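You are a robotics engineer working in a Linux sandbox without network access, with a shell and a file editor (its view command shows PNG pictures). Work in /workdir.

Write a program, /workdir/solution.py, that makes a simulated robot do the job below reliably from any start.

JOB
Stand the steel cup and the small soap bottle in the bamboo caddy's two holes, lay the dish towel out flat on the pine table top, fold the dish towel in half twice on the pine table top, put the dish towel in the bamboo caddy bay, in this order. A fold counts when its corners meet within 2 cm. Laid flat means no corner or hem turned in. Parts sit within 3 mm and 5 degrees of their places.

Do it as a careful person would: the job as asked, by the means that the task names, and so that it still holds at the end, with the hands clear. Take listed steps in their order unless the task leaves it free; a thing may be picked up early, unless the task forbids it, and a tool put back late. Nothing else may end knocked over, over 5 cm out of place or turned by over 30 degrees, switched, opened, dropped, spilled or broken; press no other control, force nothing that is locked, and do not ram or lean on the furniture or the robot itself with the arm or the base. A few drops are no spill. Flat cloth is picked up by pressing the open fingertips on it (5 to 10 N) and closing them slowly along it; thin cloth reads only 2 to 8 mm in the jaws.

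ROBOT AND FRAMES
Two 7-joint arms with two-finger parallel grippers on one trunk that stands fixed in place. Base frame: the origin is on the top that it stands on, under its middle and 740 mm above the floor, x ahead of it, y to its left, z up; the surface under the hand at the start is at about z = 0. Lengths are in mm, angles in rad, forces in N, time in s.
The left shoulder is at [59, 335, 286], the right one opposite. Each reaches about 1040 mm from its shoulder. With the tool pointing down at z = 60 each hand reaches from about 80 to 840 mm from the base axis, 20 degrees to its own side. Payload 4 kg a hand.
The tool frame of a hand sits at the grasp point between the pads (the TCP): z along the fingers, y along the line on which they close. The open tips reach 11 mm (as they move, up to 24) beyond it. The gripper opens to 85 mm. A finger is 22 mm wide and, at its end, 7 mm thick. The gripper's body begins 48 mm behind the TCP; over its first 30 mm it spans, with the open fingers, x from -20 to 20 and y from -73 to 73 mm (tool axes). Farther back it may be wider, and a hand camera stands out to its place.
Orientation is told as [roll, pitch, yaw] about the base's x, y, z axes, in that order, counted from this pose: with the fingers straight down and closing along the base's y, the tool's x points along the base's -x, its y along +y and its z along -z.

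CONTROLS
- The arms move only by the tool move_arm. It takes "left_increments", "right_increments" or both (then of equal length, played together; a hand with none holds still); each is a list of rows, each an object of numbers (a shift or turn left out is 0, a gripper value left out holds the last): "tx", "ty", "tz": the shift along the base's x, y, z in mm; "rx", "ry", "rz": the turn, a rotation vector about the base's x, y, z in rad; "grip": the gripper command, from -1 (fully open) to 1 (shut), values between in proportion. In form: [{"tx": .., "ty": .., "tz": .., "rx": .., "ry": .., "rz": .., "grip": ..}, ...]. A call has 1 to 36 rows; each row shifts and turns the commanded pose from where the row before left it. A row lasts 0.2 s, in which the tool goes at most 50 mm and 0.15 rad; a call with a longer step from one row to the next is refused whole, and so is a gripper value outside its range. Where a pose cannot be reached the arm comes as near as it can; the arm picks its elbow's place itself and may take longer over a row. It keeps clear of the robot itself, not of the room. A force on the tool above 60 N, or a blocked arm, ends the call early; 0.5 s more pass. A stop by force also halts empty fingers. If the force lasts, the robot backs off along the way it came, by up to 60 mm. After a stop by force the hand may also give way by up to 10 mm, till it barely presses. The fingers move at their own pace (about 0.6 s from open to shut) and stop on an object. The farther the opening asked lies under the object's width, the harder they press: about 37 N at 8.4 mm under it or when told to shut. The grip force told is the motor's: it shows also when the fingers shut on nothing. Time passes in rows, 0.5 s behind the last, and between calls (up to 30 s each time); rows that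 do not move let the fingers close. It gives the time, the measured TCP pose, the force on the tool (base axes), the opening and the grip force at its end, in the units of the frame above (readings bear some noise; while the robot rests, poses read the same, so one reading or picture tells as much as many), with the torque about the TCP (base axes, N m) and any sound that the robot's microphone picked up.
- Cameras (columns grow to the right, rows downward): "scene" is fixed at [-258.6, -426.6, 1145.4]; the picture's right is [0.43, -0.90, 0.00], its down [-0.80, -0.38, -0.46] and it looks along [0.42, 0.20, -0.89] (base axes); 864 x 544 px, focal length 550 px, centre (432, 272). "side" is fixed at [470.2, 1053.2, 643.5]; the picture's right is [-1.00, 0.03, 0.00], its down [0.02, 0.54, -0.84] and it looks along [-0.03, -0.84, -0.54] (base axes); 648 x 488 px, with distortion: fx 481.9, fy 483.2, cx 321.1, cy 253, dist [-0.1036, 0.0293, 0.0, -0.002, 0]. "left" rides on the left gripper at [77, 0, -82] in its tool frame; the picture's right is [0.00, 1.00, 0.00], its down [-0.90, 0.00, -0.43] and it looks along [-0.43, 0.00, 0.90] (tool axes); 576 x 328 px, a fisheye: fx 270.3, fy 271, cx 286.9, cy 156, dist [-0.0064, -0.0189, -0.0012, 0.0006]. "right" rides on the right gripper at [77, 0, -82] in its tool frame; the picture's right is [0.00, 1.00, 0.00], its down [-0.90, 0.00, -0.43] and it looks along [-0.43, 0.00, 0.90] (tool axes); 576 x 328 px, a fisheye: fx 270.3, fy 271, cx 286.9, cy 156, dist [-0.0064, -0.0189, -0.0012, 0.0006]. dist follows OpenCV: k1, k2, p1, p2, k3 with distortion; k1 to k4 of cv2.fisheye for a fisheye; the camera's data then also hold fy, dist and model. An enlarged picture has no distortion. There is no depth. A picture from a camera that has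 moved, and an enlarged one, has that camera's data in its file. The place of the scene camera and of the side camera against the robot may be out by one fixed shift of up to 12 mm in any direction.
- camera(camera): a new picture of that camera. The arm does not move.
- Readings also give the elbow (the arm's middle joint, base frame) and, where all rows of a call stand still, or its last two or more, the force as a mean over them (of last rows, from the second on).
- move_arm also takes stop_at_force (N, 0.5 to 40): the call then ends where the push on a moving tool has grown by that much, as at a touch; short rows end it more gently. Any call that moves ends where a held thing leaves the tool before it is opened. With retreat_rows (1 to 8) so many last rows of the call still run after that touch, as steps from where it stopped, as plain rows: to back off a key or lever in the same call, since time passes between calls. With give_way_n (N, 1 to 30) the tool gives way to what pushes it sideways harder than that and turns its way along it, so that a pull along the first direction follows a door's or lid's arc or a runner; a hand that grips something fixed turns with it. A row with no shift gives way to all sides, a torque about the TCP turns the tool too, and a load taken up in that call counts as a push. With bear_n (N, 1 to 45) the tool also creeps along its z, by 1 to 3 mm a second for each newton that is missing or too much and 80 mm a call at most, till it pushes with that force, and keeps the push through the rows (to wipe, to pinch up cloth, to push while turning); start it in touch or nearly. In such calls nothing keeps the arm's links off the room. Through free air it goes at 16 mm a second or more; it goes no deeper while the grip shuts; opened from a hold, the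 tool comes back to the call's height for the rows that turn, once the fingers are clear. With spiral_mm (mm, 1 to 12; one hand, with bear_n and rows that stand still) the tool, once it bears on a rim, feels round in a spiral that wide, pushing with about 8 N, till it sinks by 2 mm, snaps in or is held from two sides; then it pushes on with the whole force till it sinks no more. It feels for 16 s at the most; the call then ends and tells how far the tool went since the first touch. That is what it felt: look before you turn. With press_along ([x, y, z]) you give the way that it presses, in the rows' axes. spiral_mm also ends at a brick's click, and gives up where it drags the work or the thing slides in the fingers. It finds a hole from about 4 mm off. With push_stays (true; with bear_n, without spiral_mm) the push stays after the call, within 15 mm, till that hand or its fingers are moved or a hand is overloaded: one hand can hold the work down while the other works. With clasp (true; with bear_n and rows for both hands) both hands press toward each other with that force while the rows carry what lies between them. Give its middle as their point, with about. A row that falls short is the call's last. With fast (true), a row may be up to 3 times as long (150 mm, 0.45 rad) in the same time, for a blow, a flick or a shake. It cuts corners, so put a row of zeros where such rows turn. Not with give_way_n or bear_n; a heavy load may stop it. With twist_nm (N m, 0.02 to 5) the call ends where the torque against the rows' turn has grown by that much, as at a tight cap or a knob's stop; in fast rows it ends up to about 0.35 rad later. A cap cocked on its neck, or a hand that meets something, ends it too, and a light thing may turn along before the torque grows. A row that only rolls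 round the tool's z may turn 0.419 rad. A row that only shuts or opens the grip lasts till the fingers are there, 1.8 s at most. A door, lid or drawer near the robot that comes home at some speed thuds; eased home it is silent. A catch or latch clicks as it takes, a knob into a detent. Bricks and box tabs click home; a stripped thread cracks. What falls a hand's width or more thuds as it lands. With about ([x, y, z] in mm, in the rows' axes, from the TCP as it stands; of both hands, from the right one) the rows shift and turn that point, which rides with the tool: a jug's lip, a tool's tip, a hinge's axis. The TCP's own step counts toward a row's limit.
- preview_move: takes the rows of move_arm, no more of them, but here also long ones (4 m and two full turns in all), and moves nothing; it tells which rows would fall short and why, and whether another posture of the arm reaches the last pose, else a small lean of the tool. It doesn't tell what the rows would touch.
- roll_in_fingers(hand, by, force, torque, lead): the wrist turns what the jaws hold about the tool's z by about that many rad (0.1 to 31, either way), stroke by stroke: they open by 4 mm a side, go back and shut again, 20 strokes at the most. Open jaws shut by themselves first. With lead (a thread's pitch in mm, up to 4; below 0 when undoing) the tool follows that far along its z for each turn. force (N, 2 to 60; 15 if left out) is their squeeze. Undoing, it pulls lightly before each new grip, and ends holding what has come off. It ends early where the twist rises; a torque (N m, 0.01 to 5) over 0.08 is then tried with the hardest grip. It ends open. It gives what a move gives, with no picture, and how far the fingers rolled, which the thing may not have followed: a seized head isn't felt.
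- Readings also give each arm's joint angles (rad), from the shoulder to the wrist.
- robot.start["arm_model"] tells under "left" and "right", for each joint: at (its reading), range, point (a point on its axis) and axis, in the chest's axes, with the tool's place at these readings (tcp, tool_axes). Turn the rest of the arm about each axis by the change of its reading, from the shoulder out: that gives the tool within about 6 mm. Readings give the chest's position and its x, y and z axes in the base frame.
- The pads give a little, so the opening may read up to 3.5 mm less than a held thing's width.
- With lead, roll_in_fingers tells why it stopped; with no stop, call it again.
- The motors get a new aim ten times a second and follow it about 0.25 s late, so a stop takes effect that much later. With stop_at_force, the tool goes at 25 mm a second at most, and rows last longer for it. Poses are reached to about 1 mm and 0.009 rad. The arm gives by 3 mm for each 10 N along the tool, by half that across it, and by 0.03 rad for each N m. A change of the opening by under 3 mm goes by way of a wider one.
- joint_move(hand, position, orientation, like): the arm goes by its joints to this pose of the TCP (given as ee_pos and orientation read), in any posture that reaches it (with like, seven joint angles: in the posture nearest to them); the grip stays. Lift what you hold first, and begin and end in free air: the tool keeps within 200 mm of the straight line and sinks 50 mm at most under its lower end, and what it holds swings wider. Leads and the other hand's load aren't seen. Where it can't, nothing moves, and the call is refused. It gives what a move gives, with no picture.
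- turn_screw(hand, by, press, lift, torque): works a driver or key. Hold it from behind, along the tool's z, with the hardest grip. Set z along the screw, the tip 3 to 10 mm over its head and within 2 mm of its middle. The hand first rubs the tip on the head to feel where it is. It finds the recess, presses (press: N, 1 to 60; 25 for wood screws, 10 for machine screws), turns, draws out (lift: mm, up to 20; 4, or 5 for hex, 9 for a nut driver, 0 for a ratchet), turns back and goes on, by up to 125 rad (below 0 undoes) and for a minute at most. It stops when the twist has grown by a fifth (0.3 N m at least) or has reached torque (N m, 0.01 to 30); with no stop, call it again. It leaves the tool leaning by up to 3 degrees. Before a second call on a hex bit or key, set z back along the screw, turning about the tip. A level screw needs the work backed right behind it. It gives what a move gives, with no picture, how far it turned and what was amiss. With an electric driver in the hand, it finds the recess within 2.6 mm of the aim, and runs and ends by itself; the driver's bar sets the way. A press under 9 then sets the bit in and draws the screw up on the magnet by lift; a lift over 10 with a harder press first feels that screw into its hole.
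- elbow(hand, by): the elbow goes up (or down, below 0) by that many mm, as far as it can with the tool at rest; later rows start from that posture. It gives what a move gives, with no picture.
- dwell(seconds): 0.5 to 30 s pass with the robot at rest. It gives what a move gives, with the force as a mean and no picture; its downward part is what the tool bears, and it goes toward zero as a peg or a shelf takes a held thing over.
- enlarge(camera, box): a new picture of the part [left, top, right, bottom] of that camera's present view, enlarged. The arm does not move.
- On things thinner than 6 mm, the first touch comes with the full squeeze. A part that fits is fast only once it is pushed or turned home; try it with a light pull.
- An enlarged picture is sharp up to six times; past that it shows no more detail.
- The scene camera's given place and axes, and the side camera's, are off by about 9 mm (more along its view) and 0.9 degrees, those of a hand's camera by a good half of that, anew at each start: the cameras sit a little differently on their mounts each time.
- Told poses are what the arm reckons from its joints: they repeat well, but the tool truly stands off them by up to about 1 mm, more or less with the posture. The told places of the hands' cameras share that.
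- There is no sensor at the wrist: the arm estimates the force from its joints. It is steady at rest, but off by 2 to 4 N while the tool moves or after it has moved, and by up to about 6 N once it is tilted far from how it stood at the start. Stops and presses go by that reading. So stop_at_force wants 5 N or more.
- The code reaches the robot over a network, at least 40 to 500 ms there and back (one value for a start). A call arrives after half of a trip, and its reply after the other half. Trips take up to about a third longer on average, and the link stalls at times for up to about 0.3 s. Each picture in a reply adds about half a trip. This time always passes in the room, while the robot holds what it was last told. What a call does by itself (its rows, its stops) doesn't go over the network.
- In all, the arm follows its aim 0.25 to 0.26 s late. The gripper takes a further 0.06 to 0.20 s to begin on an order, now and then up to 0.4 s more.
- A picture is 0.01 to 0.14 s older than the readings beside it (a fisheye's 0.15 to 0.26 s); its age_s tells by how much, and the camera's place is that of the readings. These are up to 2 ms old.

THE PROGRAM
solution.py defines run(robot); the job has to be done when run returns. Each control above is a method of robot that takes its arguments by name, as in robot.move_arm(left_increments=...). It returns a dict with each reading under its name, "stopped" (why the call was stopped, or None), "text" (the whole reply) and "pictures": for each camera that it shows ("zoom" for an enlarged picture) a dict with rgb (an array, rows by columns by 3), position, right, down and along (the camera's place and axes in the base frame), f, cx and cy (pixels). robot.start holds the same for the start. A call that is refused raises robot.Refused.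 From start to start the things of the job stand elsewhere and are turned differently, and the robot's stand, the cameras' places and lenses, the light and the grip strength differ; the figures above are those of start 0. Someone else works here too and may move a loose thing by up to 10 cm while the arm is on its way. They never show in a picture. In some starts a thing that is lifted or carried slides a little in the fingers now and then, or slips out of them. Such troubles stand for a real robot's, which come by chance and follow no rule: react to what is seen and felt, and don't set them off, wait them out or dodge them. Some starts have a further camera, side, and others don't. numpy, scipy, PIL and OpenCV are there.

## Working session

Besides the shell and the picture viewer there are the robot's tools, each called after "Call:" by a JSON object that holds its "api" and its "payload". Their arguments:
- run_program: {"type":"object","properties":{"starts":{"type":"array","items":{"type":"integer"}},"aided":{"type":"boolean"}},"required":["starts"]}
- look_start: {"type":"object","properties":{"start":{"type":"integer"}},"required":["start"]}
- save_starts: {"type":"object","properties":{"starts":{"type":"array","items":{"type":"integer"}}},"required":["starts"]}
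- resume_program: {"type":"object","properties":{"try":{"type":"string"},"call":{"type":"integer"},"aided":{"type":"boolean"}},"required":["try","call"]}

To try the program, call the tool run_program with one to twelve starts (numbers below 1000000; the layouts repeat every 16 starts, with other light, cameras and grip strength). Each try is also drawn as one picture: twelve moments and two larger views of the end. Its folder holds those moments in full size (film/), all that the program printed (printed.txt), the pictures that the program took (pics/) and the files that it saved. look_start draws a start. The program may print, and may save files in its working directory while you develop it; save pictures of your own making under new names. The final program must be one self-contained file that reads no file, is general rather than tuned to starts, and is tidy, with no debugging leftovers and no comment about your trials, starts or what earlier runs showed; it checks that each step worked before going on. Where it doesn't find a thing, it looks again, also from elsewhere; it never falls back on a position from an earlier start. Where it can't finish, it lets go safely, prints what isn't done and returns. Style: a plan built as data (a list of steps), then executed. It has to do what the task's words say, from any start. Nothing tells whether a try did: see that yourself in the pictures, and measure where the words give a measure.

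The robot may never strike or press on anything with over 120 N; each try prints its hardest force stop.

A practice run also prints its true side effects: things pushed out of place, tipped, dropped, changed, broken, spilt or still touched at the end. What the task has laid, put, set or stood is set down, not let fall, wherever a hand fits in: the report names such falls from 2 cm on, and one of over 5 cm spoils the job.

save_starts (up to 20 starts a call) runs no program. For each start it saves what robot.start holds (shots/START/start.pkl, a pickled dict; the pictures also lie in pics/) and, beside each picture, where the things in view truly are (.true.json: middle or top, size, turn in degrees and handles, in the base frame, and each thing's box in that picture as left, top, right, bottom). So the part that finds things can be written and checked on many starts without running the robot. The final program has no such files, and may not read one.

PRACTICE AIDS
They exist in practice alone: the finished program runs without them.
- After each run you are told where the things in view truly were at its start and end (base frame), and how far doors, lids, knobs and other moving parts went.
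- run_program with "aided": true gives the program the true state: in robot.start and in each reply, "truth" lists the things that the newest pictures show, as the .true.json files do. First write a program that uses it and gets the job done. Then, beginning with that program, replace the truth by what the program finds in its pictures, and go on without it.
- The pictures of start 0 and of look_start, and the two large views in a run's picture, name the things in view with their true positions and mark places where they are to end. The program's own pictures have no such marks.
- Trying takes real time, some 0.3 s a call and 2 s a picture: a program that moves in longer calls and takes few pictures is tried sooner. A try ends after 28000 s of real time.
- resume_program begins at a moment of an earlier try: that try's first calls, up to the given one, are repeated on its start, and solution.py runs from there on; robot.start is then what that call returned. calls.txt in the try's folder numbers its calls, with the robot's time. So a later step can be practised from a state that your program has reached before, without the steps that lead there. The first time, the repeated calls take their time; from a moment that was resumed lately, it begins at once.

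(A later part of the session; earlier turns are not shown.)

Call:
{"api": "run_program", "payload": {"starts": [128,129,130,131,132,133,134,136,138,139,142,143], "aided": true}}

```text
start 128: the program ran to its end; ended at 358 s after 163 calls; force stops 0; side effects: none; picture: runs/029_start128/film.png
truly, at the start (base frame, mm): steel brush cup middle [531.0, -520.0, 43.0], turned -88.0 degrees; small soap bottle middle [174.0, -535.0, 59.0], turned -99.0 degrees; dish towel middle [457.0, 392.0, 24.0], its own corners [[326.0, 427.0, 3.0], [436.0, 393.0, 2.0], [599.0, 332.0, 15.0], [430.0, 287.0, 1.0]], 24% lying open; pine table top top [348.0, -25.0, 0.0], turned -90.0 degrees; bamboo caddy bay top [444.0, -345.0, 6.0], turned -90.0 degrees; bamboo caddy middle [408.0, -345.0, 20.0], turned -90.0 degrees
truly, at the end (base frame, mm): steel brush cup middle [531.0, -520.0, 43.0], turned -88.0 degrees; small soap bottle middle [174.0, -535.0, 59.0], turned -99.0 degrees; dish towel middle [440.0, -355.0, 20.0], its own corners [[469.0, -368.0, 12.0], [424.0, -310.0, 9.0], [513.0, -432.0, 36.0], [485.0, -422.0, 7.0]], 24% lying open; pine table top top [348.0, -25.0, 0.0], turned -90.0 degrees; bamboo caddy bay top [445.0, -345.0, 6.0], turned -90.0 degrees; bamboo caddy middle [408.0, -345.0, 20.0], turned -90.0 degrees

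start 129: the program ran to its end; ended at 613 s after 233 calls; force stops 0; side effects: none; picture: runs/029_start129/film.png
truly, at the start (base frame, mm): steel brush cup middle [255.0, -636.0, 43.0], turned -173.0 degrees; small soap bottle middle [391.0, -652.0, 59.0], turned 114.0 degrees; dish towel middle [516.0, 309.0, 19.0], its own corners [[417.0, 399.0, 6.0], [515.0, 321.0, 1.0], [626.0, 209.0, 2.0], [508.0, 268.0, 6.0]], 24% lying open; pine table top top [348.0, -125.0, 0.0], turned -90.0 degrees; bamboo caddy bay top [444.0, -445.0, 6.0], turned -90.0 degrees; bamboo caddy middle [408.0, -445.0, 20.0], turned -90.0 degrees
truly, at the end (base frame, mm): steel brush cup middle [255.0, -636.0, 43.0], turned -173.0 degrees; small soap bottle middle [391.0, -652.0, 59.0], turned 114.0 degrees; dish towel middle [406.0, -323.0, 17.0], its own corners [[442.0, -445.0, 7.0], [509.0, -434.0, 12.0], [474.0, -168.0, 12.0], [476.0, -161.0, 1.0]], 40% lying open; pine table top top [348.0, -125.0, 0.0], turned -90.0 degrees; bamboo caddy bay top [444.0, -445.0, 6.0], turned -90.0 degrees; bamboo caddy middle [408.0, -445.0, 20.0], turned -90.0 degrees

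start 130: the program ran to its end; ended at 520 s after 226 calls; force stops 0; side effects: none; picture: runs/029_start130/film.png
truly, at the start (base frame, mm): steel brush cup middle [405.0, -625.0, 43.0], turned -160.0 degrees; small soap bottle middle [73.0, -646.0, 59.0], turned 32.0 degrees; dish towel middle [489.0, 345.0, 28.0], its own corners [[371.0, 369.0, 2.0], [468.0, 346.0, 1.0], [609.0, 317.0, 2.0], [500.0, 234.0, 1.0]], 20% lying open; pine table top top [348.0, -125.0, 0.0], turned -90.0 degrees; bamboo caddy bay top [444.0, -445.0, 6.0], turned -90.0 degrees; bamboo caddy middle [408.0, -445.0, 20.0], turned -90.0 degrees
truly, at the end (base frame, mm): steel brush cup middle [405.0, -625.0, 43.0], turned -160.0 degrees; small soap bottle middle [73.0, -646.0, 59.0], turned 32.0 degrees; dish towel middle [449.0, -413.0, 24.0], its own corners [[432.0, -312.0, 1.0], [384.0, -332.0, 10.0], [523.0, -389.0, 26.0], [519.0, -407.0, 25.0]], 27% lying open; pine table top top [348.0, -125.0, 0.0], turned -90.0 degrees; bamboo caddy bay top [445.0, -445.0, 6.0], turned -90.0 degrees; bamboo caddy middle [408.0, -445.0, 20.0], turned -90.0 degrees

start 131: the program ran to its end; ended at 340 s after 163 calls; force stops 0; side effects: none; picture: runs/029_start131/film.png
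truly, at the start (base frame, mm): steel brush cup middle [450.0, -506.0, 43.0], turned 35.0 degrees; small soap bottle middle [264.0, -549.0, 59.0], turned -79.0 degrees; dish towel middle [429.0, 356.0, 21.0], its own corners [[301.0, 362.0, 6.0], [411.0, 359.0, 1.0], [559.0, 358.0, 4.0], [456.0, 241.0, 1.0]], 23% lying open; pine table top top [348.0, -25.0, 0.0], turned -90.0 degrees; bamboo caddy bay top [444.0, -345.0, 6.0], turned -90.0 degrees; bamboo caddy middle [408.0, -345.0, 20.0], turned -90.0 degrees
truly, at the end (base frame, mm): steel brush cup middle [450.0, -506.0, 43.0], turned 35.0 degrees; small soap bottle middle [264.0, -549.0, 59.0], turned -79.0 degrees; dish towel middle [432.0, -349.0, 15.0], its own corners [[534.0, -284.0, 38.0], [533.0, -276.0, 35.0], [530.0, -301.0, 7.0], [361.0, -291.0, 8.0]], 26% lying open; pine table top top [348.0, -25.0, 0.0], turned -90.0 degrees; bamboo caddy bay top [444.0, -345.0, 6.0], turned -90.0 degrees; bamboo caddy middle [408.0, -345.0, 20.0], turned -90.0 degrees

start 132: the program ran to its end; ended at 542 s after 234 calls; force stops 0; side effects: dish towel is still touched; picture: runs/029_start132/film.png
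truly, at the start (base frame, mm): steel brush cup middle [207.0, -421.0, 43.0], turned 118.0 degrees; small soap bottle middle [376.0, -436.0, 59.0], turned 106.0 degrees; dish towel middle [361.0, 504.0, 26.0], its own corners [[234.0, 499.0, 4.0], [341.0, 495.0, 1.0], [491.0, 505.0, 13.0], [338.0, 408.0, 1.0]], 24% lying open; pine table top top [298.0, 75.0, 0.0], turned -90.0 degrees; bamboo caddy bay top [394.0, -245.0, 6.0], turned -90.0 degrees; bamboo caddy middle [358.0, -245.0, 20.0], turned -90.0 degrees
truly, at the end (base frame, mm): steel brush cup middle [207.0, -421.0, 43.0], turned 118.0 degrees; small soap bottle middle [376.0, -436.0, 59.0], turned 106.0 degrees; dish towel middle [320.0, -278.0, 128.0], its own corners [[325.0, -304.0, 243.0], [321.0, -315.0, 256.0], [324.0, -301.0, 21.0], [331.0, -318.0, 236.0]], 11% lying open; pine table top top [298.0, 75.0, 0.0], turned -90.0 degrees; bamboo caddy bay top [394.0, -245.0, 6.0], turned -90.0 degrees; bamboo caddy middle [358.0, -245.0, 20.0], turned -90.0 degrees
TROUBLE the right arm would touch something near [ 438. -281.   70.]

start 133: the program ran to its end; ended at 486 s after 217 calls; force stops 0; side effects: none; picture: runs/029_start133/film.png
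truly, at the start (base frame, mm): steel brush cup middle [511.0, -624.0, 43.0], turned -83.0 degrees; small soap bottle middle [326.0, -639.0, 59.0], turned 171.0 degrees; dish towel middle [491.0, 305.0, 20.0], its own corners [[368.0, 355.0, 2.0], [486.0, 304.0, 1.0], [605.0, 238.0, 3.0], [468.0, 216.0, 1.0]], 22% lying open; pine table top top [348.0, -125.0, 0.0], turned -90.0 degrees; bamboo caddy bay top [444.0, -445.0, 6.0], turned -90.0 degrees; bamboo caddy middle [408.0, -445.0, 20.0], turned -90.0 degrees
truly, at the end (base frame, mm): steel brush cup middle [511.0, -624.0, 43.0], turned -83.0 degrees; small soap bottle middle [326.0, -639.0, 59.0], turned 171.0 degrees; dish towel middle [413.0, -452.0, 20.0], its own corners [[542.0, -467.0, 30.0], [470.0, -409.0, 7.0], [376.0, -466.0, 11.0], [528.0, -439.0, 18.0]], 20% lying open; pine table top top [348.0, -125.0, 0.0], turned -90.0 degrees; bamboo caddy bay top [444.0, -445.0, 6.0], turned -90.0 degrees; bamboo caddy middle [408.0, -445.0, 20.0], turned -90.0 degrees

start 134: the program ran to its end; ended at 340 s after 142 calls; force stops 0; side effects: dish towel is still touched; picture: runs/029_start134/film.png
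truly, at the start (base frame, mm): steel brush cup middle [312.0, -553.0, 43.0], turned 96.0 degrees; small soap bottle middle [421.0, -520.0, 59.0], turned 16.0 degrees; dish towel middle [428.0, 367.0, 25.0], its own corners [[299.0, 347.0, 6.0], [418.0, 357.0, 1.0], [559.0, 350.0, 2.0], [409.0, 278.0, 1.0]], 23% lying open; pine table top top [348.0, -25.0, 0.0], turned -90.0 degrees; bamboo caddy bay top [444.0, -345.0, 6.0], turned -90.0 degrees; bamboo caddy middle [408.0, -345.0, 20.0], turned -90.0 degrees
truly, at the end (base frame, mm): steel brush cup middle [312.0, -553.0, 43.0], turned 96.0 degrees; small soap bottle middle [421.0, -520.0, 59.0], turned 16.0 degrees; dish towel middle [503.0, -76.0, 7.0], its own corners [[559.0, -174.0, 20.0], [568.0, -150.0, 29.0], [577.0, -176.0, 8.0], [569.0, -172.0, 6.0]], 27% lying open; pine table top top [348.0, -25.0, 0.0], turned -90.0 degrees; bamboo caddy bay top [444.0, -345.0, 6.0], turned -90.0 degrees; bamboo caddy middle [408.0, -345.0, 20.0], turned -90.0 degrees
TROUBLE the left hand would fall short

start 136: the program ran to its end; ended at 460 s after 183 calls; force stops 0; side effects: none; picture: runs/029_start136/film.png
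truly, at the start (base frame, mm): steel brush cup middle [456.0, -514.0, 43.0], turned 96.0 degrees; small soap bottle middle [241.0, -541.0, 59.0], turned -60.0 degrees; dish towel middle [453.0, 336.0, 19.0], its own corners [[319.0, 374.0, 3.0], [437.0, 335.0, 2.0], [588.0, 300.0, 2.0], [407.0, 240.0, 2.0]], 26% lying open; pine table top top [348.0, -25.0, 0.0], turned -90.0 degrees; bamboo caddy bay top [444.0, -345.0, 6.0], turned -90.0 degrees; bamboo caddy middle [408.0, -345.0, 20.0], turned -90.0 degrees
truly, at the end (base frame, mm): steel brush cup middle [456.0, -514.0, 43.0], turned 96.0 degrees; small soap bottle middle [241.0, -541.0, 59.0], turned -60.0 degrees; dish towel middle [455.0, -321.0, 21.0], its own corners [[327.0, -250.0, 19.0], [359.0, -346.0, 9.0], [536.0, -337.0, 11.0], [497.0, -282.0, 7.0]], 24% lying open; pine table top top [348.0, -25.0, 0.0], turned -90.0 degrees; bamboo caddy bay top [445.0, -345.0, 6.0], turned -90.0 degrees; bamboo caddy middle [408.0, -345.0, 20.0], turned -90.0 degrees

start 138: the program ran to its end; ended at 466 s after 179 calls; force stops 0; side effects: none; picture: runs/029_start138/film.png
truly, at the start (base frame, mm): steel brush cup middle [411.0, -551.0, 43.0], turned -179.0 degrees; small soap bottle middle [249.0, -564.0, 59.0], turned -72.0 degrees; dish towel middle [500.0, 409.0, 20.0], its own corners [[367.0, 424.0, 4.0], [493.0, 410.0, 2.0], [641.0, 384.0, 4.0], [450.0, 324.0, 2.0]], 26% lying open; pine table top top [348.0, -25.0, 0.0], turned -90.0 degrees; bamboo caddy bay top [444.0, -345.0, 6.0], turned -90.0 degrees; bamboo caddy middle [408.0, -345.0, 20.0], turned -90.0 degrees
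truly, at the end (base frame, mm): steel brush cup middle [411.0, -551.0, 43.0], turned -179.0 degrees; small soap bottle middle [249.0, -564.0, 59.0], turned -72.0 degrees; dish towel middle [467.0, 29.0, 3.0], its own corners [[567.0, 243.0, 1.0], [348.0, 203.0, 21.0], [336.0, -178.0, 12.0], [580.0, -171.0, 1.0]], 88% lying open; pine table top top [348.0, -25.0, 0.0], turned -90.0 degrees; bamboo caddy bay top [444.0, -345.0, 6.0], turned -90.0 degrees; bamboo caddy middle [408.0, -345.0, 20.0], turned -90.0 degrees
TROUBLE not flat

start 139: the program ran to its end; ended at 120 s after 43 calls; force stops 0; side effects: dish towel is still touched; picture: runs/029_start139/film.png
truly, at the start (base frame, mm): steel brush cup middle [53.0, -721.0, 43.0], turned 136.0 degrees; small soap bottle middle [68.0, -603.0, 59.0], turned -151.0 degrees; dish towel middle [374.0, 259.0, 18.0], its own corners [[271.0, 342.0, 3.0], [371.0, 271.0, 2.0], [511.0, 176.0, 1.0], [317.0, 121.0, 1.0]], 29% lying open; pine table top top [298.0, -175.0, 0.0], turned -90.0 degrees; bamboo caddy bay top [394.0, -495.0, 6.0], turned -90.0 degrees; bamboo caddy middle [358.0, -495.0, 20.0], turned -90.0 degrees
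truly, at the end (base frame, mm): steel brush cup middle [53.0, -721.0, 43.0], turned 136.0 degrees; small soap bottle middle [68.0, -603.0, 59.0], turned -151.0 degrees; dish towel middle [510.0, 5.0, 7.0], its own corners [[414.0, 203.0, 34.0], [639.0, 215.0, 1.0], [654.0, -197.0, 5.0], [411.0, -180.0, 52.0]], 86% lying open; pine table top top [298.0, -175.0, 0.0], turned -90.0 degrees; bamboo caddy bay top [394.0, -495.0, 6.0], turned -90.0 degrees; bamboo caddy middle [358.0, -495.0, 20.0], turned -90.0 degrees
TROUBLE stopped in row 2 (left hand): the arm was blocked (upper arm on something outside); the commanded pose is now the measured one

start 142: the program ran to its end; ended at 471 s after 195 calls; force stops 0; side effects: none; picture: runs/029_start142/film.png
truly, at the start (base frame, mm): steel brush cup middle [190.0, -455.0, 43.0], turned -100.0 degrees; small soap bottle middle [418.0, -464.0, 59.0], turned -103.0 degrees; dish towel middle [415.0, 440.0, 26.0], its own corners [[283.0, 442.0, 3.0], [406.0, 467.0, 1.0], [548.0, 437.0, 4.0], [418.0, 376.0, 4.0]], 20% lying open; pine table top top [348.0, 25.0, 0.0], turned -90.0 degrees; bamboo caddy bay top [444.0, -295.0, 6.0], turned -90.0 degrees; bamboo caddy middle [408.0, -295.0, 20.0], turned -90.0 degrees
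truly, at the end (base frame, mm): steel brush cup middle [190.0, -455.0, 43.0], turned -100.0 degrees; small soap bottle middle [418.0, -464.0, 59.0], turned -103.0 degrees; dish towel middle [445.0, 48.0, 4.0], its own corners [[349.0, 274.0, 1.0], [616.0, 213.0, 1.0], [522.0, -185.0, 12.0], [324.0, -62.0, 1.0]], 78% lying open; pine table top top [348.0, 25.0, 0.0], turned -90.0 degrees; bamboo caddy bay top [444.0, -295.0, 6.0], turned -90.0 degrees; bamboo caddy middle [408.0, -295.0, 20.0], turned -90.0 degrees
TROUBLE not flat

start 143: the program ran to its end; ended at 482 s after 212 calls; force stops 0; side effects: none; picture: runs/029_start143/film.png
truly, at the start (base frame, mm): steel brush cup middle [182.0, -513.0, 43.0], turned 127.0 degrees; small soap bottle middle [444.0, -543.0, 59.0], turned 71.0 degrees; dish towel middle [414.0, 397.0, 24.0], its own corners [[281.0, 395.0, 4.0], [380.0, 393.0, 1.0], [564.0, 409.0, 1.0], [423.0, 323.0, 1.0]], 21% lying open; pine table top top [348.0, -25.0, 0.0], turned -90.0 degrees; bamboo caddy bay top [444.0, -345.0, 6.0], turned -90.0 degrees; bamboo caddy middle [408.0, -345.0, 20.0], turned -90.0 degrees
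truly, at the end (base frame, mm): steel brush cup middle [182.0, -513.0, 43.0], turned 127.0 degrees; small soap bottle middle [444.0, -543.0, 59.0], turned 71.0 degrees; dish towel middle [422.0, -269.0, 22.0], its own corners [[534.0, -270.0, 19.0], [522.0, -268.0, 16.0], [465.0, -224.0, 8.0], [464.0, -202.0, 1.0]], 28% lying open; pine table top top [348.0, -25.0, 0.0], turned -90.0 degrees; bamboo caddy bay top [444.0, -345.0, 6.0], turned -90.0 degrees; bamboo caddy middle [408.0, -345.0, 20.0], turned -90.0 degrees
```

```bash
cd /workdir; ls dev; wc -l dev/*.py; for s in 128 129 130 131; do echo "--- $s"; grep -E "== fold|== stow|box|slid|carry|heights|iron|grip|land" runs/029_start$s/notes.txt | cut -c1-260; done
```

```text
b.sh
base0.py
data.py
devlib.py
e1.py
e10.py
e11.py
e12.py
e13.py
e14.py
e15.py
e16.py
e17.py
e18.py
e19.py
e2.py
e20.py
e21.py
e22.py
e23.py
e24.py
e25.py
e3.py
e4.py
e5.py
e6.py
e7.py
e8.py
e9.py
mk.sh
mock.py
mont.py
nip.py
p0_head.py
p1_motion.py
p2_view.py
p3_find.py
p4_cloth.py
p4_old.py
p5_eyes.py
p6_vessel.py
p7_old.py
p7_towel.py
p7_v2.py
p7_v3.py
xlib.py
    43 dev/base0.py
    15 dev/data.py
    30 dev/devlib.py
    22 dev/e1.py
    33 dev/e10.py
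    39 dev/e11.py
    15 dev/e12.py
    18 dev/e13.py
    13 dev/e14.py
    10 dev/e15.py
    19 dev/e16.py
    16 dev/e17.py
    12 dev/e18.py
    31 dev/e19.py
    26 dev/e2.py
    13 dev/e20.py
    31 dev/e21.py
     6 dev/e22.py
     6 dev/e23.py
    45 dev/e24.py
   146 dev/e25.py
    20 dev/e3.py
    48 dev/e4.py
    36 dev/e5.py
    21 dev/e6.py
    12 dev/e7.py
    18 dev/e8.py
    88 dev/e9.py
    43 dev/mock.py
    16 dev/mont.py
    94 dev/nip.py
   102 dev/p0_head.py
   392 dev/p1_motion.py
   216 dev/p2_view.py
   161 dev/p3_find.py
   158 dev/p4_cloth.py
   157 dev/p4_old.py
   148 dev/p5_eyes.py
   157 dev/p6_vessel.py
   287 dev/p7_old.py
   382 dev/p7_towel.py
   459 dev/p7_v2.py
   559 dev/p7_v3.py
    78 dev/xlib.py
  4241 total
--- 128
slid 52
land1 174 560 233 5|528 226 10|528 -184 9|558 -175 16 o 0.5 top 27 s 33 410 32 408
== fold1 call 76 183 560 233 1|542 224 3|546 -183 7|559 -175 14 o 0.51 top 21 s 20 407 17 408
   box [429. 151.] PAIRS 20 17 ALL 416
slid -44 1.3 431
land2 215 438 -201 1|460 -158 5|492 -153 28|488 -154 15 o 0.26 top 34 s 48 40 14 70
== fold2 call 95 224 439 -203 1|461 -159 2|496 -157 1|492 -155 1 o 0.26 top 38 s 49 35 4 72
   box [220. 163.] PAIRS 49 4 ALL 73
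heights [(np.float64(-0.4), np.float64(6.1)), (np.float64(-0.4), np.float64(8.8)), (np.float64(3.3), np.float64(3.7)), (np.float64(2.8), np.float64(9.7))]
carry Bite(depth=48, gap=56, step=5, follow=0.6) 40 0.3
grip3 263 457 -169 2|452 -132 38|500 -148 56|478 -136 20 o 0.23 top 65 s 52 54 44 43
land3 273 477 -166 3|461 -136 1|524 -73 44|500 -91 8 o 0.28 top 44 s 34 99 47 79
== stow3 call 128 281 477 -166 4|461 -136 1|517 -113 2|513 -112 1 o 0.28 top 39 s 34 61 4 65
   box [229. 169.] PAIRS 34 4 ALL 66
carry Bite(depth=48, gap=56, step=5, follow=1) 60 0.3
grip4 295 483 -122 37|465 -131 28|511 -121 5|504 -119 1 o 0.26 top 51 s 22 52 8 42
land4 305 490 -78 21|455 -38 15|549 87 12|529 49 16 o 0.25 top 51 s 53 156 43 133
== stow4 call 145 314 498 -106 2|455 -26 14|548 86 12|528 50 18 o 0.26 top 51 s 92 146 42 160
   box [225. 165.] PAIRS 92 42 ALL 199
carry Bite(depth=40, gap=48, step=7, follow=1) 40 0.0
grip5 332 497 -108 3|455 -28 13|547 67 42|532 45 14 o 0.23 top 62 s 91 135 39 157
land5 345 469 -368 13|424 -310 9|514 -430 32|485 -421 7 o 0.23 top 55 s 74 152 39 56
== stow5 call 163 358 469 -368 12|424 -310 9|513 -432 36|485 -422 7 o 0.24 top 54 s 73 153 42 57
   box [233. 169.] PAIRS 73 42 ALL 153
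--- 129
slid 50
land1 478 526 208 9|555 205 5|553 -209 1|525 -198 32 o 0.49 top 32 s 29 414 43 407
== fold1 call 186 489 530 207 5|557 205 4|553 -208 1|546 -202 17 o 0.51 top 22 s 27 413 18 409
   box [422. 149.] PAIRS 27 18 ALL 416
slid -72 1.0 459
land2 537 509 -211 2|481 -229 1|505 -185 3|540 -197 17 o 0.26 top 34 s 33 50 40 37
== fold2 call 210 554 508 -211 2|481 -229 2|507 -188 3|545 -192 16 o 0.26 top 32 s 32 49 40 44
   box [221. 164.] PAIRS 32 40 ALL 75
carry Bite(depth=40, gap=48, step=7, follow=1) 60 0.3
grip3 581 505 -203 7|475 -183 30|512 -186 2|544 -187 29 o 0.25 top 43 s 43 46 42 48
land3 595 446 -445 7|514 -436 17|474 -168 12|476 -161 1 o 0.39 top 68 s 69 271 13 286
== stow3 call 233 612 442 -445 7|509 -434 12|474 -168 12|476 -161 1 o 0.4 top 66 s 68 268 13 286
   box [368. 183.] PAIRS 68 13 ALL 286
--- 130
slid 0
land1 289 369 209 25|343 208 16|336 -207 1|366 -194 24 o 0.51 top 27 s 28 415 40 403
== fold1 call 129 302 351 209 3|334 206 15|337 -206 1|349 -196 5 o 0.5 top 20 s 21 412 16 405
   box [435. 159.] PAIRS 21 16 ALL 415
slid -42 1.0 346
land2 341 276 -182 1|295 -203 1|285 -162 8|302 -169 23 o 0.24 top 39 s 28 43 24 36
== fold2 call 148 351 275 -184 1|293 -208 1|292 -174 10|292 -165 24 o 0.25 top 39 s 30 35 17 34
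   box [224. 162.] PAIRS 30 17 ALL 49
heights [(np.float64(-0.1), np.float64(4.1)), (np.float64(-0.2), np.float64(10.5)), (np.float64(3.6), np.float64(4.1)), (np.float64(3.2), np.float64(10.9))]
carry Bite(depth=40, gap=48, step=9, follow=1) 40 0.0
grip3 402 274 -184 1|283 -180 27|282 -174 25|292 -170 27 o 0.23 top 45 s 28 6 11 35
land3 413 478 26 1|374 -111 1|314 42 20|325 45 21 o 0.2 top 73 s 172 165 11 155
== stow3 call 184 423 484 22 2|375 -111 1|314 43 19|325 45 21 o 0.21 top 72 s 172 167 11 162
   box [188. 187.] PAIRS 172 11 ALL 172
carry Bite(depth=40, gap=48, step=7, follow=0.6) 60 0.3
grip4 443 483 7 1|378 -108 1|316 36 38|331 34 35 o 0.19 top 71 s 156 161 15 158
land4 458 443 -51 1|460 88 1|515 -107 7|502 -108 9 o 0.23 top 62 s 140 203 13 82
== stow4 call 207 476 443 -51 1|460 88 1|518 -112 17|502 -110 15 o 0.24 top 63 s 140 209 16 85
   box [243. 169.] PAIRS 140 16 ALL 209
carry Bite(depth=40, gap=48, step=9, follow=1) 60 0.0
grip5 496 443 -51 1|460 88 1|520 -106 46|502 -103 43 o 0.23 top 73 s 140 208 18 89
land5 512 432 -312 1|384 -331 9|511 -395 33|511 -412 29 o 0.24 top 60 s 52 144 17 130
== stow5 call 226 519 432 -312 1|384 -332 10|523 -389 26|519 -407 25 o 0.27 top 57 s 53 151 18 131
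   box [325. 171.] PAIRS 53 18 ALL 155
--- 131
slid 49
land1 174 550 234 7|525 225 10|525 -185 15|555 -177 16 o 0.49 top 28 s 27 410 31 411
== fold1 call 80 188 551 235 2|542 224 6|546 -184 18|558 -176 12 o 0.5 top 22 s 15 408 16 411
   box [433. 152.] PAIRS 15 16 ALL 419
slid 2 lean 0.0
land2 209 555 -111 14|560 -110 29|547 -181 16|560 -175 6 o 0.27 top 49 s 16 73 17 65
== fold2 call 95 215 567 -173 16|574 -171 15|550 -181 12|560 -175 1 o 0.27 top 26 s 7 26 16 17
   box [215. 169.] PAIRS 7 16 ALL 26
heights [(np.float64(-0.6), np.float64(3.6)), (np.float64(-0.6), np.float64(10.5)), (np.float64(3.1), np.float64(3.1)), (np.float64(2.6), np.float64(10.6))]
carry Bite(depth=48, gap=56, step=7, follow=0.6) 60 0.3
grip3 252 571 -153 63|578 -153 57|547 -164 28|562 -172 9 o 0.26 top 63 s 9 44 25 58
land3 262 511 -53 39|521 -65 37|493 -91 19|500 42 3 o 0.22 top 43 s 16 42 134 102
== stow3 call 128 271 516 -105 22|521 -103 20|493 -107 3|500 42 3 o 0.25 top 30 s 6 33 149 149
   box [211. 163.] PAIRS 6 149 ALL 149
carry Bite(depth=40, gap=48, step=9, follow=1) 40 0.3
grip4 286 521 -81 64|527 -78 62|502 -73 31|499 43 2 o 0.24 top 64 s 7 40 120 140
land4 295 511 -66 39|519 -67 36|495 -86 11|511 43 2 o 0.24 top 42 s 9 40 130 115
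== stow4 call 146 305 514 -106 32|520 -106 29|495 -99 1|511 44 2 o 0.25 top 34 s 7 38 144 153
   box [215. 166.] PAIRS 7 144 ALL 153
carry Bite(depth=40, gap=48, step=9, follow=1) 60 0.0
grip5 320 512 -87 65|518 -85 63|494 -78 31|510 45 3 o 0.24 top 65 s 7 41 127 146
land5 333 507 -285 51|505 -277 46|515 -301 15|361 -291 8 o 0.24 top 51 s 10 40 154 152
== stow5 call 163 339 534 -284 38|533 -276 35|530 -301 7|361 -291 8 o 0.26 top 39 s 9 38 169 176
   box [222. 161.] PAIRS 9 169 ALL 176
```

```bash
cd /workdir; cat dev/e25.py
```

```text
V={}
class FakeSite:
    def __init__(s,x):
        s.body=x.b; s.eyes=Eyes(x.b); s.caddy=Caddy(x.C,0.)
        for v in (CUP,BOTTLE): x.b.room.put(v.name,s.caddy.place(v.hole),6+v.height,rounding=v.radius)
        for hand,chain in x.b.chains.items(): x.b.room.put(hand+' pillar',chain.points[1],chain.points[1,2]+55,rounding=50)
def setup(robot):
    x=X(robot); d=x.d
    if 'rgb' not in d.start.get('pictures',{}).get('left',{}): d.start=dict(d.start,pictures={'left':{'rgb':np.zeros((328,576,3))}})
    x.rng=x.b.random=np.random.default_rng(int(abs(sum(x.W()['centre']))*10+abs(robot.start['left_ee_pos'][0])*10)); x.n=0; x.ch=lambda *a:a[x.rng.integers(len(a))]
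    return x,ClothHands(FakeSite(x))
def pairs(x):
    c=x.own(); pair=lambda i,j:round(dist(c[i],c[j])); return f'PAIRS {pair(0,1)} {pair(2,3)} ALL {max(pair(i,j) for i,j in combinations(range(4),2))}'
def look(x,t,tag,z=410.):
    cl=t.survey(z); x.n+=1; x.d.shots[-1]['tag']=tag=f'{tag}{x.n}' if tag=='spread' else tag; x.show(f'== {tag} call {len(x.d.log)}')
    if tag[0]!='s' or tag[1]=='t': note(f'   box',np.round(cl.box()[1:3]),pairs(x))
    return cl
def peek(x,t,h,tag):
    x.d.tag=tag; v=t.eyes.picture(h); x.d.tag='w'; x.show(tag); return v
def truly_flat(x):
    c=x.own(); D=lambda i,j:dist(c[i],c[j]); return min(D(0,3),D(1,2))>397 and min(D(0,1),D(2,3))>277 and min(D(0,2),D(1,3))>484 and x.W()['lies_open']>=.97
def iron(x,t):
    c=x.own(); i=np.argmax(c[:,2]); b=x.b
    if c[i,2]<12: return
    inw=unit(unit(c[(i+1)%4,:2]-c[i,:2])+unit(c[(i-1)%4,:2]-c[i,:2])); h='left' if c[i,1]>c[:,1].mean() else 'right'; t.park(other_hand(h)); P=c[i,:2]
    def ps():
        for lean in (0,.25,-.25):
            for hd in sorted(wrap(bearing(inw)+np.array([-.5,.5])*np.pi),key=abs):
                R=grip_frame(hd,lean); yield [tips_at(P+32*inw,90,R),tips_at(P+32*inw,12,R),tips_at(P+2*inw,6,R)],()
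    pl=b.choose(h,ps(),8)
    if pl is None: return
    b.reach(h,*pl); b.move({h:pl[0][1:]},stride=10); F=x.ch(12,30); b.play({h:[{'tx':0.}]*36},bear_n=F,press_along=[0,0,-1]); peek(x,t,h,f'iron{F}'); t.rise([h]); look(x,t,'ironed')
def spread(x,t,S,need_near):
    last=None; ironed=False; vain=0
    for _ in range(12):
        cl=look(x,t,'spread'); share=cl.area/TOWEL_LENGTH/TOWEL_WIDTH; flat=truly_flat(x)
        if flat and last=='flip' and not ironed and V['iron']: ironed=True; iron(x,t); cl=t.cloth
        if flat and (last=='near' or last and not need_near): return cl
        if x.d.t>V['cap']: break
        try:
            if share>.8:
                near,far=cl.sides(); c=x.own(); farc=c[np.argsort(c[:,0])[2:]]
                hems=[near,far] if last!='near' or (not vain and dist(*farc)>402 and cl.box()[2]>275) else [far,near]; vain=last=='near' and hems[0] is near
            else: hems=[e for _,e in sorted(cl.hems() if share>.32 else [],key=S.liking)[:-4:-1]]
            last=None
            for e in hems:
                if S.lay(e): last='flip' if turns_over('left',e[0]) else 'near'; break
            else: S.pull(cl)
        except Trouble as e: note('TROUBLE',e); t.let_go()
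    raise Trouble('not flat')
def lower_hem(x):
    c=x.own(); return c[np.argsort(c[:,2])[:2]]
def fold_s(x,t,S):
    held=S.hang(t.cloth.sides()[1],S.doubling)
    if not held: raise Trouble('no S plan')
    S.land(held,S.doubling,1,4); x.b.play({h:[{'tx':0.}]*2 for h in HANDS})
    for h in HANDS: peek(x,t,h,'mid1'+h[0])
    slid=lower_hem(x)[:,0].mean()-(t.home[0]+V['foldx']+TOWEL_WIDTH/2)+2; note('slid',round(slid))
    S.land(held,S.doubling,5,2,slid=slid); peek(x,t,'left','land1'); t.release(HANDS); t.spot=t.home+[V['foldx']+73,0]
def folding(pinch,goal,z,end_lean):
    way,half=unit(goal-pinch.edge),dist(goal,pinch.edge)/2
    end,top=goal-pinch.bite.depth*way,0.88*(half-pinch.bite.depth)
    marks=((pinch.middle()+8*way,22,0),(goal-half*way,top,.5),(end-45*way,z+50,.9),(end-14*way,z+20,1),(end,z,1))
    return [tips_at(xy,height,tipped(pinch.turned(way),way,share*end_lean)) for xy,height,share in marks]
def fold_c(x,t):
    b=x.b; near,far=t.cloth.sides(); plans={}; goals={}; t.park('left'); ins=V['inset1']
    for h,n,f in zip(HANDS,near,far):
        goals[h]=g=n.p+ins*n.long
        def ps():
            for p,lean in product(pinches(h,f.p+ins*f.long,f.short),(0.,.2)):
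                path=folding(p,g,10,lean); yield p,[*path,*sweeping(g-42*f.short,4.5,path[-1].R,f.short,lean)],lean
        plans[h]=t.plan(h,ps())
        if not plans[h]: raise Trouble('no C plan')
    for h in HANDS: t.set_on(*plans[h])
    t.close(*(p[0] for p in plans.values())); before=(lambda c:c[np.argsort(c[:,0])[:2]])(x.own())[:,0].mean()
    b.move({h:folding(plans[h][0],goals[h],10,plans[h][2])[:3] for h in HANDS},stride=18,rest=2)
    for h in HANDS: peek(x,t,h,'mid1'+h[0])
    slid=lower_hem(x)[:,0].mean()-before; note('slid',round(slid))
    b.move({h:folding(plans[h][0],goals[h]+[slid+4,0],10,plans[h][2])[3:] for h in HANDS},stride=14,rest=1); peek(x,t,'left','land1')
    t.release(HANDS,HANDS,-AHEAD,4.5); t.spot=t.home+[80,0]
def strip(x,t):
    cl=t.cloth; middle,_,width,along=cl.box(); v=across(along); v=v*np.sign(v@(x.own()[:,:2].mean(0)-middle)); return cl,middle,width,along,v
def fold2_c(x,t):
    b=x.b; cl,middle,width,along,v=strip(x,t); bite=Bite(*V['bite2']); z=8
    edge,goal=(cl.edge_at(middle+(width/2-V['inset2'])*v,w) for w in (-along,along))
    def ps(h):
        for lean,p in product(V['lean2'],pinches(h,edge,along,bite)): yield p,folding(p,goal,z+6,lean),lean
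    for h in HANDS[::-1] if middle[1]<10 else HANDS:
        t.park(other_hand(h),130); plan=t.plan(h,ps(h))
        if plan: break
    else: raise Trouble('no plan 2')
    p,_,lean=plan; end=lambda:lower_hem(x)[:,1].mean(); before=np.sort(x.own()[:,1])[:2].mean(); t.set_on(*plan); t.close(p)
    b.move({h:folding(p,goal,z+6,lean)[:3]},stride=16,rest=2); peek(x,t,h,'mid2'); slid=end()-before; note('slid',round(slid),'lean',lean)
    b.move({h:folding(p,goal+[0,slid],z+6,lean)[3:]},stride=14,rest=1); peek(x,t,h,'land2')
    b.play({h:[{'grip':grip_for(g)} for g in (12,25,40,50)]}); b.move({h:[b.pose(h).shifted(at(30*along,25)),b.pose(h).shifted(at(35*along,70),FULL_GAP)]},stride=20)
    t.spot=middle+TOWEL_LENGTH/4*along
def fold2_s(x,t):
    b=x.b; cl,middle,width,along,v=strip(x,t); bite=Bite(*V['bite2']); h='right'; t.park('left',130); way=np.array([0.,1.])
    edge=cl.edge_at(middle+(width/2-V['inset2'])*v,along); H=TOWEL_LENGTH-bite.depth; rest=TOWEL_LENGTH/2-bite.depth
    def path(p,high,xx,slid=0.):
        fold=np.array([xx,t.home[1]+70]); end=fold-(TOWEL_LENGTH/2-30)*way+slid*way; fr=p.turned(way)
        marks=((p.middle(),40,0),(p.middle()+40*way,200,high/2),(fold-290*way,H+35,high),(fold-20*way,rest+20,.3),(fold+10*way,rest+12,.2),(fold-.75*rest*way,.5*rest,0),(end+14*way,32,0),(end,14,0))
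        return [tips_at(xy,z,tipped(fr,way,a)) for xy,z,a in marks]
    plan=t.plan(h,((p,path(p,high,xx),high,xx) for p,xx,high in product(list(pinches(h,edge,-along,bite))[:6],(edge[0],edge[0]-60),(1.0,.6,1.3,0.))))
    if not plan: note('no S2 plan'); return fold2_c(x,t)
    p,_,high,xx=plan; t.set_on(*plan); t.close(p)
    b.move({h:path(p,high,xx)[:3]},stride=25,rest=3); peek(x,t,h,'hang2'); b.move({h:path(p,high,xx)[3:6]},stride=18,rest=2); peek(x,t,h,'mid2')
    slid=lower_hem(x)[:,1].mean()-(t.home[1]+70-TOWEL_LENGTH/2); note('slid',round(slid),high,round(xx))
    b.move({h:path(p,high,xx,slid)[6:]},stride=14,rest=1); peek(x,t,h,'land2'); t.release([h]); t.spot=np.array([xx,t.home[1]-30])
def packet(x,t):
    cl=t.cloth; middle,_,width,out=cl.box(); c=x.own()[:,:2].mean(0)-middle; out=out*np.sign(out@c); v=across(out)*np.sign(across(out)@c); return cl,middle,width,out,v
def heights(x,t):
    b=x.b; cl,middle,width,out,v=packet(x,t); edge=cl.edge_at(middle,-v); h='right'; t.park('left'); res=[]
    pl=b.choose(h,(([tips_at(edge,60,grip_frame(hd)),tips_at(edge,0,grip_frame(hd))],()) for hd in HEADINGS),8); b.reach(h,*pl); R=pl[0][0].R
    for d in (-30,40):
        b.move({h:[tips_at(edge+d*v,40,R)]}); t.touch(h,tips_at(edge+d*v,0,R))
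        for F in (4,10): b.play({h:[{'tx':0.}]*7},bear_n=F,press_along=[0,0,-1]); res.append((round(t.tips(h)[2],1),b.force(h)[2]))
        b.move({h:[b.pose(h).shifted(40*UP)]})
    note('heights',res); t.rise([h])
def carry(x,t,bay,k):
    b=x.b; cl,middle,width,out,v=packet(x,t); h='right'; depth=x.ch(40,48); bite=Bite(depth,depth+8,x.ch(5,7,9),x.ch(1,1,.6)); inset=x.ch(40,60); lean3=x.ch(0.,.3)
    edge=cl.edge_at(middle+(width/2-inset)*v,out); H=TOWEL_LENGTH/2-depth; t.park('left',100); note('carry',bite,inset,lean3)
    way=AHEAD if bay else np.array([0.,-1.]); side=across(way)*((edge-middle)@across(out)); floor=CADDY_FLOOR*bay
    tail=(t.site.caddy.place(BAY_MIDDLE) if bay else t.home+[120,-40])-TOWEL_LENGTH/4*way+side
    def ps():
        for p,lean,low in product(pinches(h,edge,-out,bite),(0.,.3,-.3),(0.,-.2)):
            fr=p.turned(-way)
            yield p,[p.closing(0,30),tips_at(p.middle()-.5*H*out,.65*H,p.turned(-out)),tips_at(p.middle()-.9*H*out,H+70,tipped(p.turned(-out),AHEAD,lean)),
                tips_at(tail+30*way,H+70,tipped(fr,way,lean)),tips_at(tail+4*way,H+16,tipped(fr,way,lean)),tips_at(tail+.55*H*way,.62*H,tipped(fr,way,low)),tips_at(tail+(H+6)*way,floor+10,tipped(fr,way,lean3))]
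    b.target='caddy'; plan=t.plan(h,ps())
    if not plan: raise Trouble('no carry plan')
    t.set_on(*plan); t.close(plan[0]); b.move({h:plan[1][:1]},stride=15,rest=1); peek(x,t,h,f'grip{k}')
    b.move({h:plan[1][1:4]},stride=22,rest=2); b.move({h:plan[1][4:]},stride=14,rest=1); peek(x,t,h,f'land{k}'); t.release([h]); b.target=None; t.spot=tail-side+100*way
def variants(x):
    V.update(cap=420,pull=400,pullz=90,foldx=40,iron=x.ch(0,1),f1=x.ch('S','S','C'),f2=x.ch('S','C'),inset1=x.ch(20,40),inset2=x.ch(73,90),bite2=x.ch((40,48,2,.3),(42,50,3,1)),lean2=(-.6,-.3,0.))
def run(robot):
    x,t=setup(robot); S=Spreader(t); variants(x); note({k:V[k] for k in('f1','f2','inset1','inset2','bite2')})
    try:
        spread(x,t,S,V['f1']=='S'); fold_s(x,t,S) if V['f1']=='S' else fold_c(x,t); look(x,t,'fold1')
        (fold2_s if V['f2']=='S' else fold2_c)(x,t); look(x,t,'fold2',330)
        if x.d.t<380: heights(x,t)
        for k in (3,4,5):
            bay=k==5 or x.d.t>520; carry(x,t,bay,k); look(x,t,f'stow{k}',330)
            if bay or x.W()['lies_open']>.32: break
    except Trouble as e: print('TROUBLE',e); note('END',e)
    finally: x.d.save()
```

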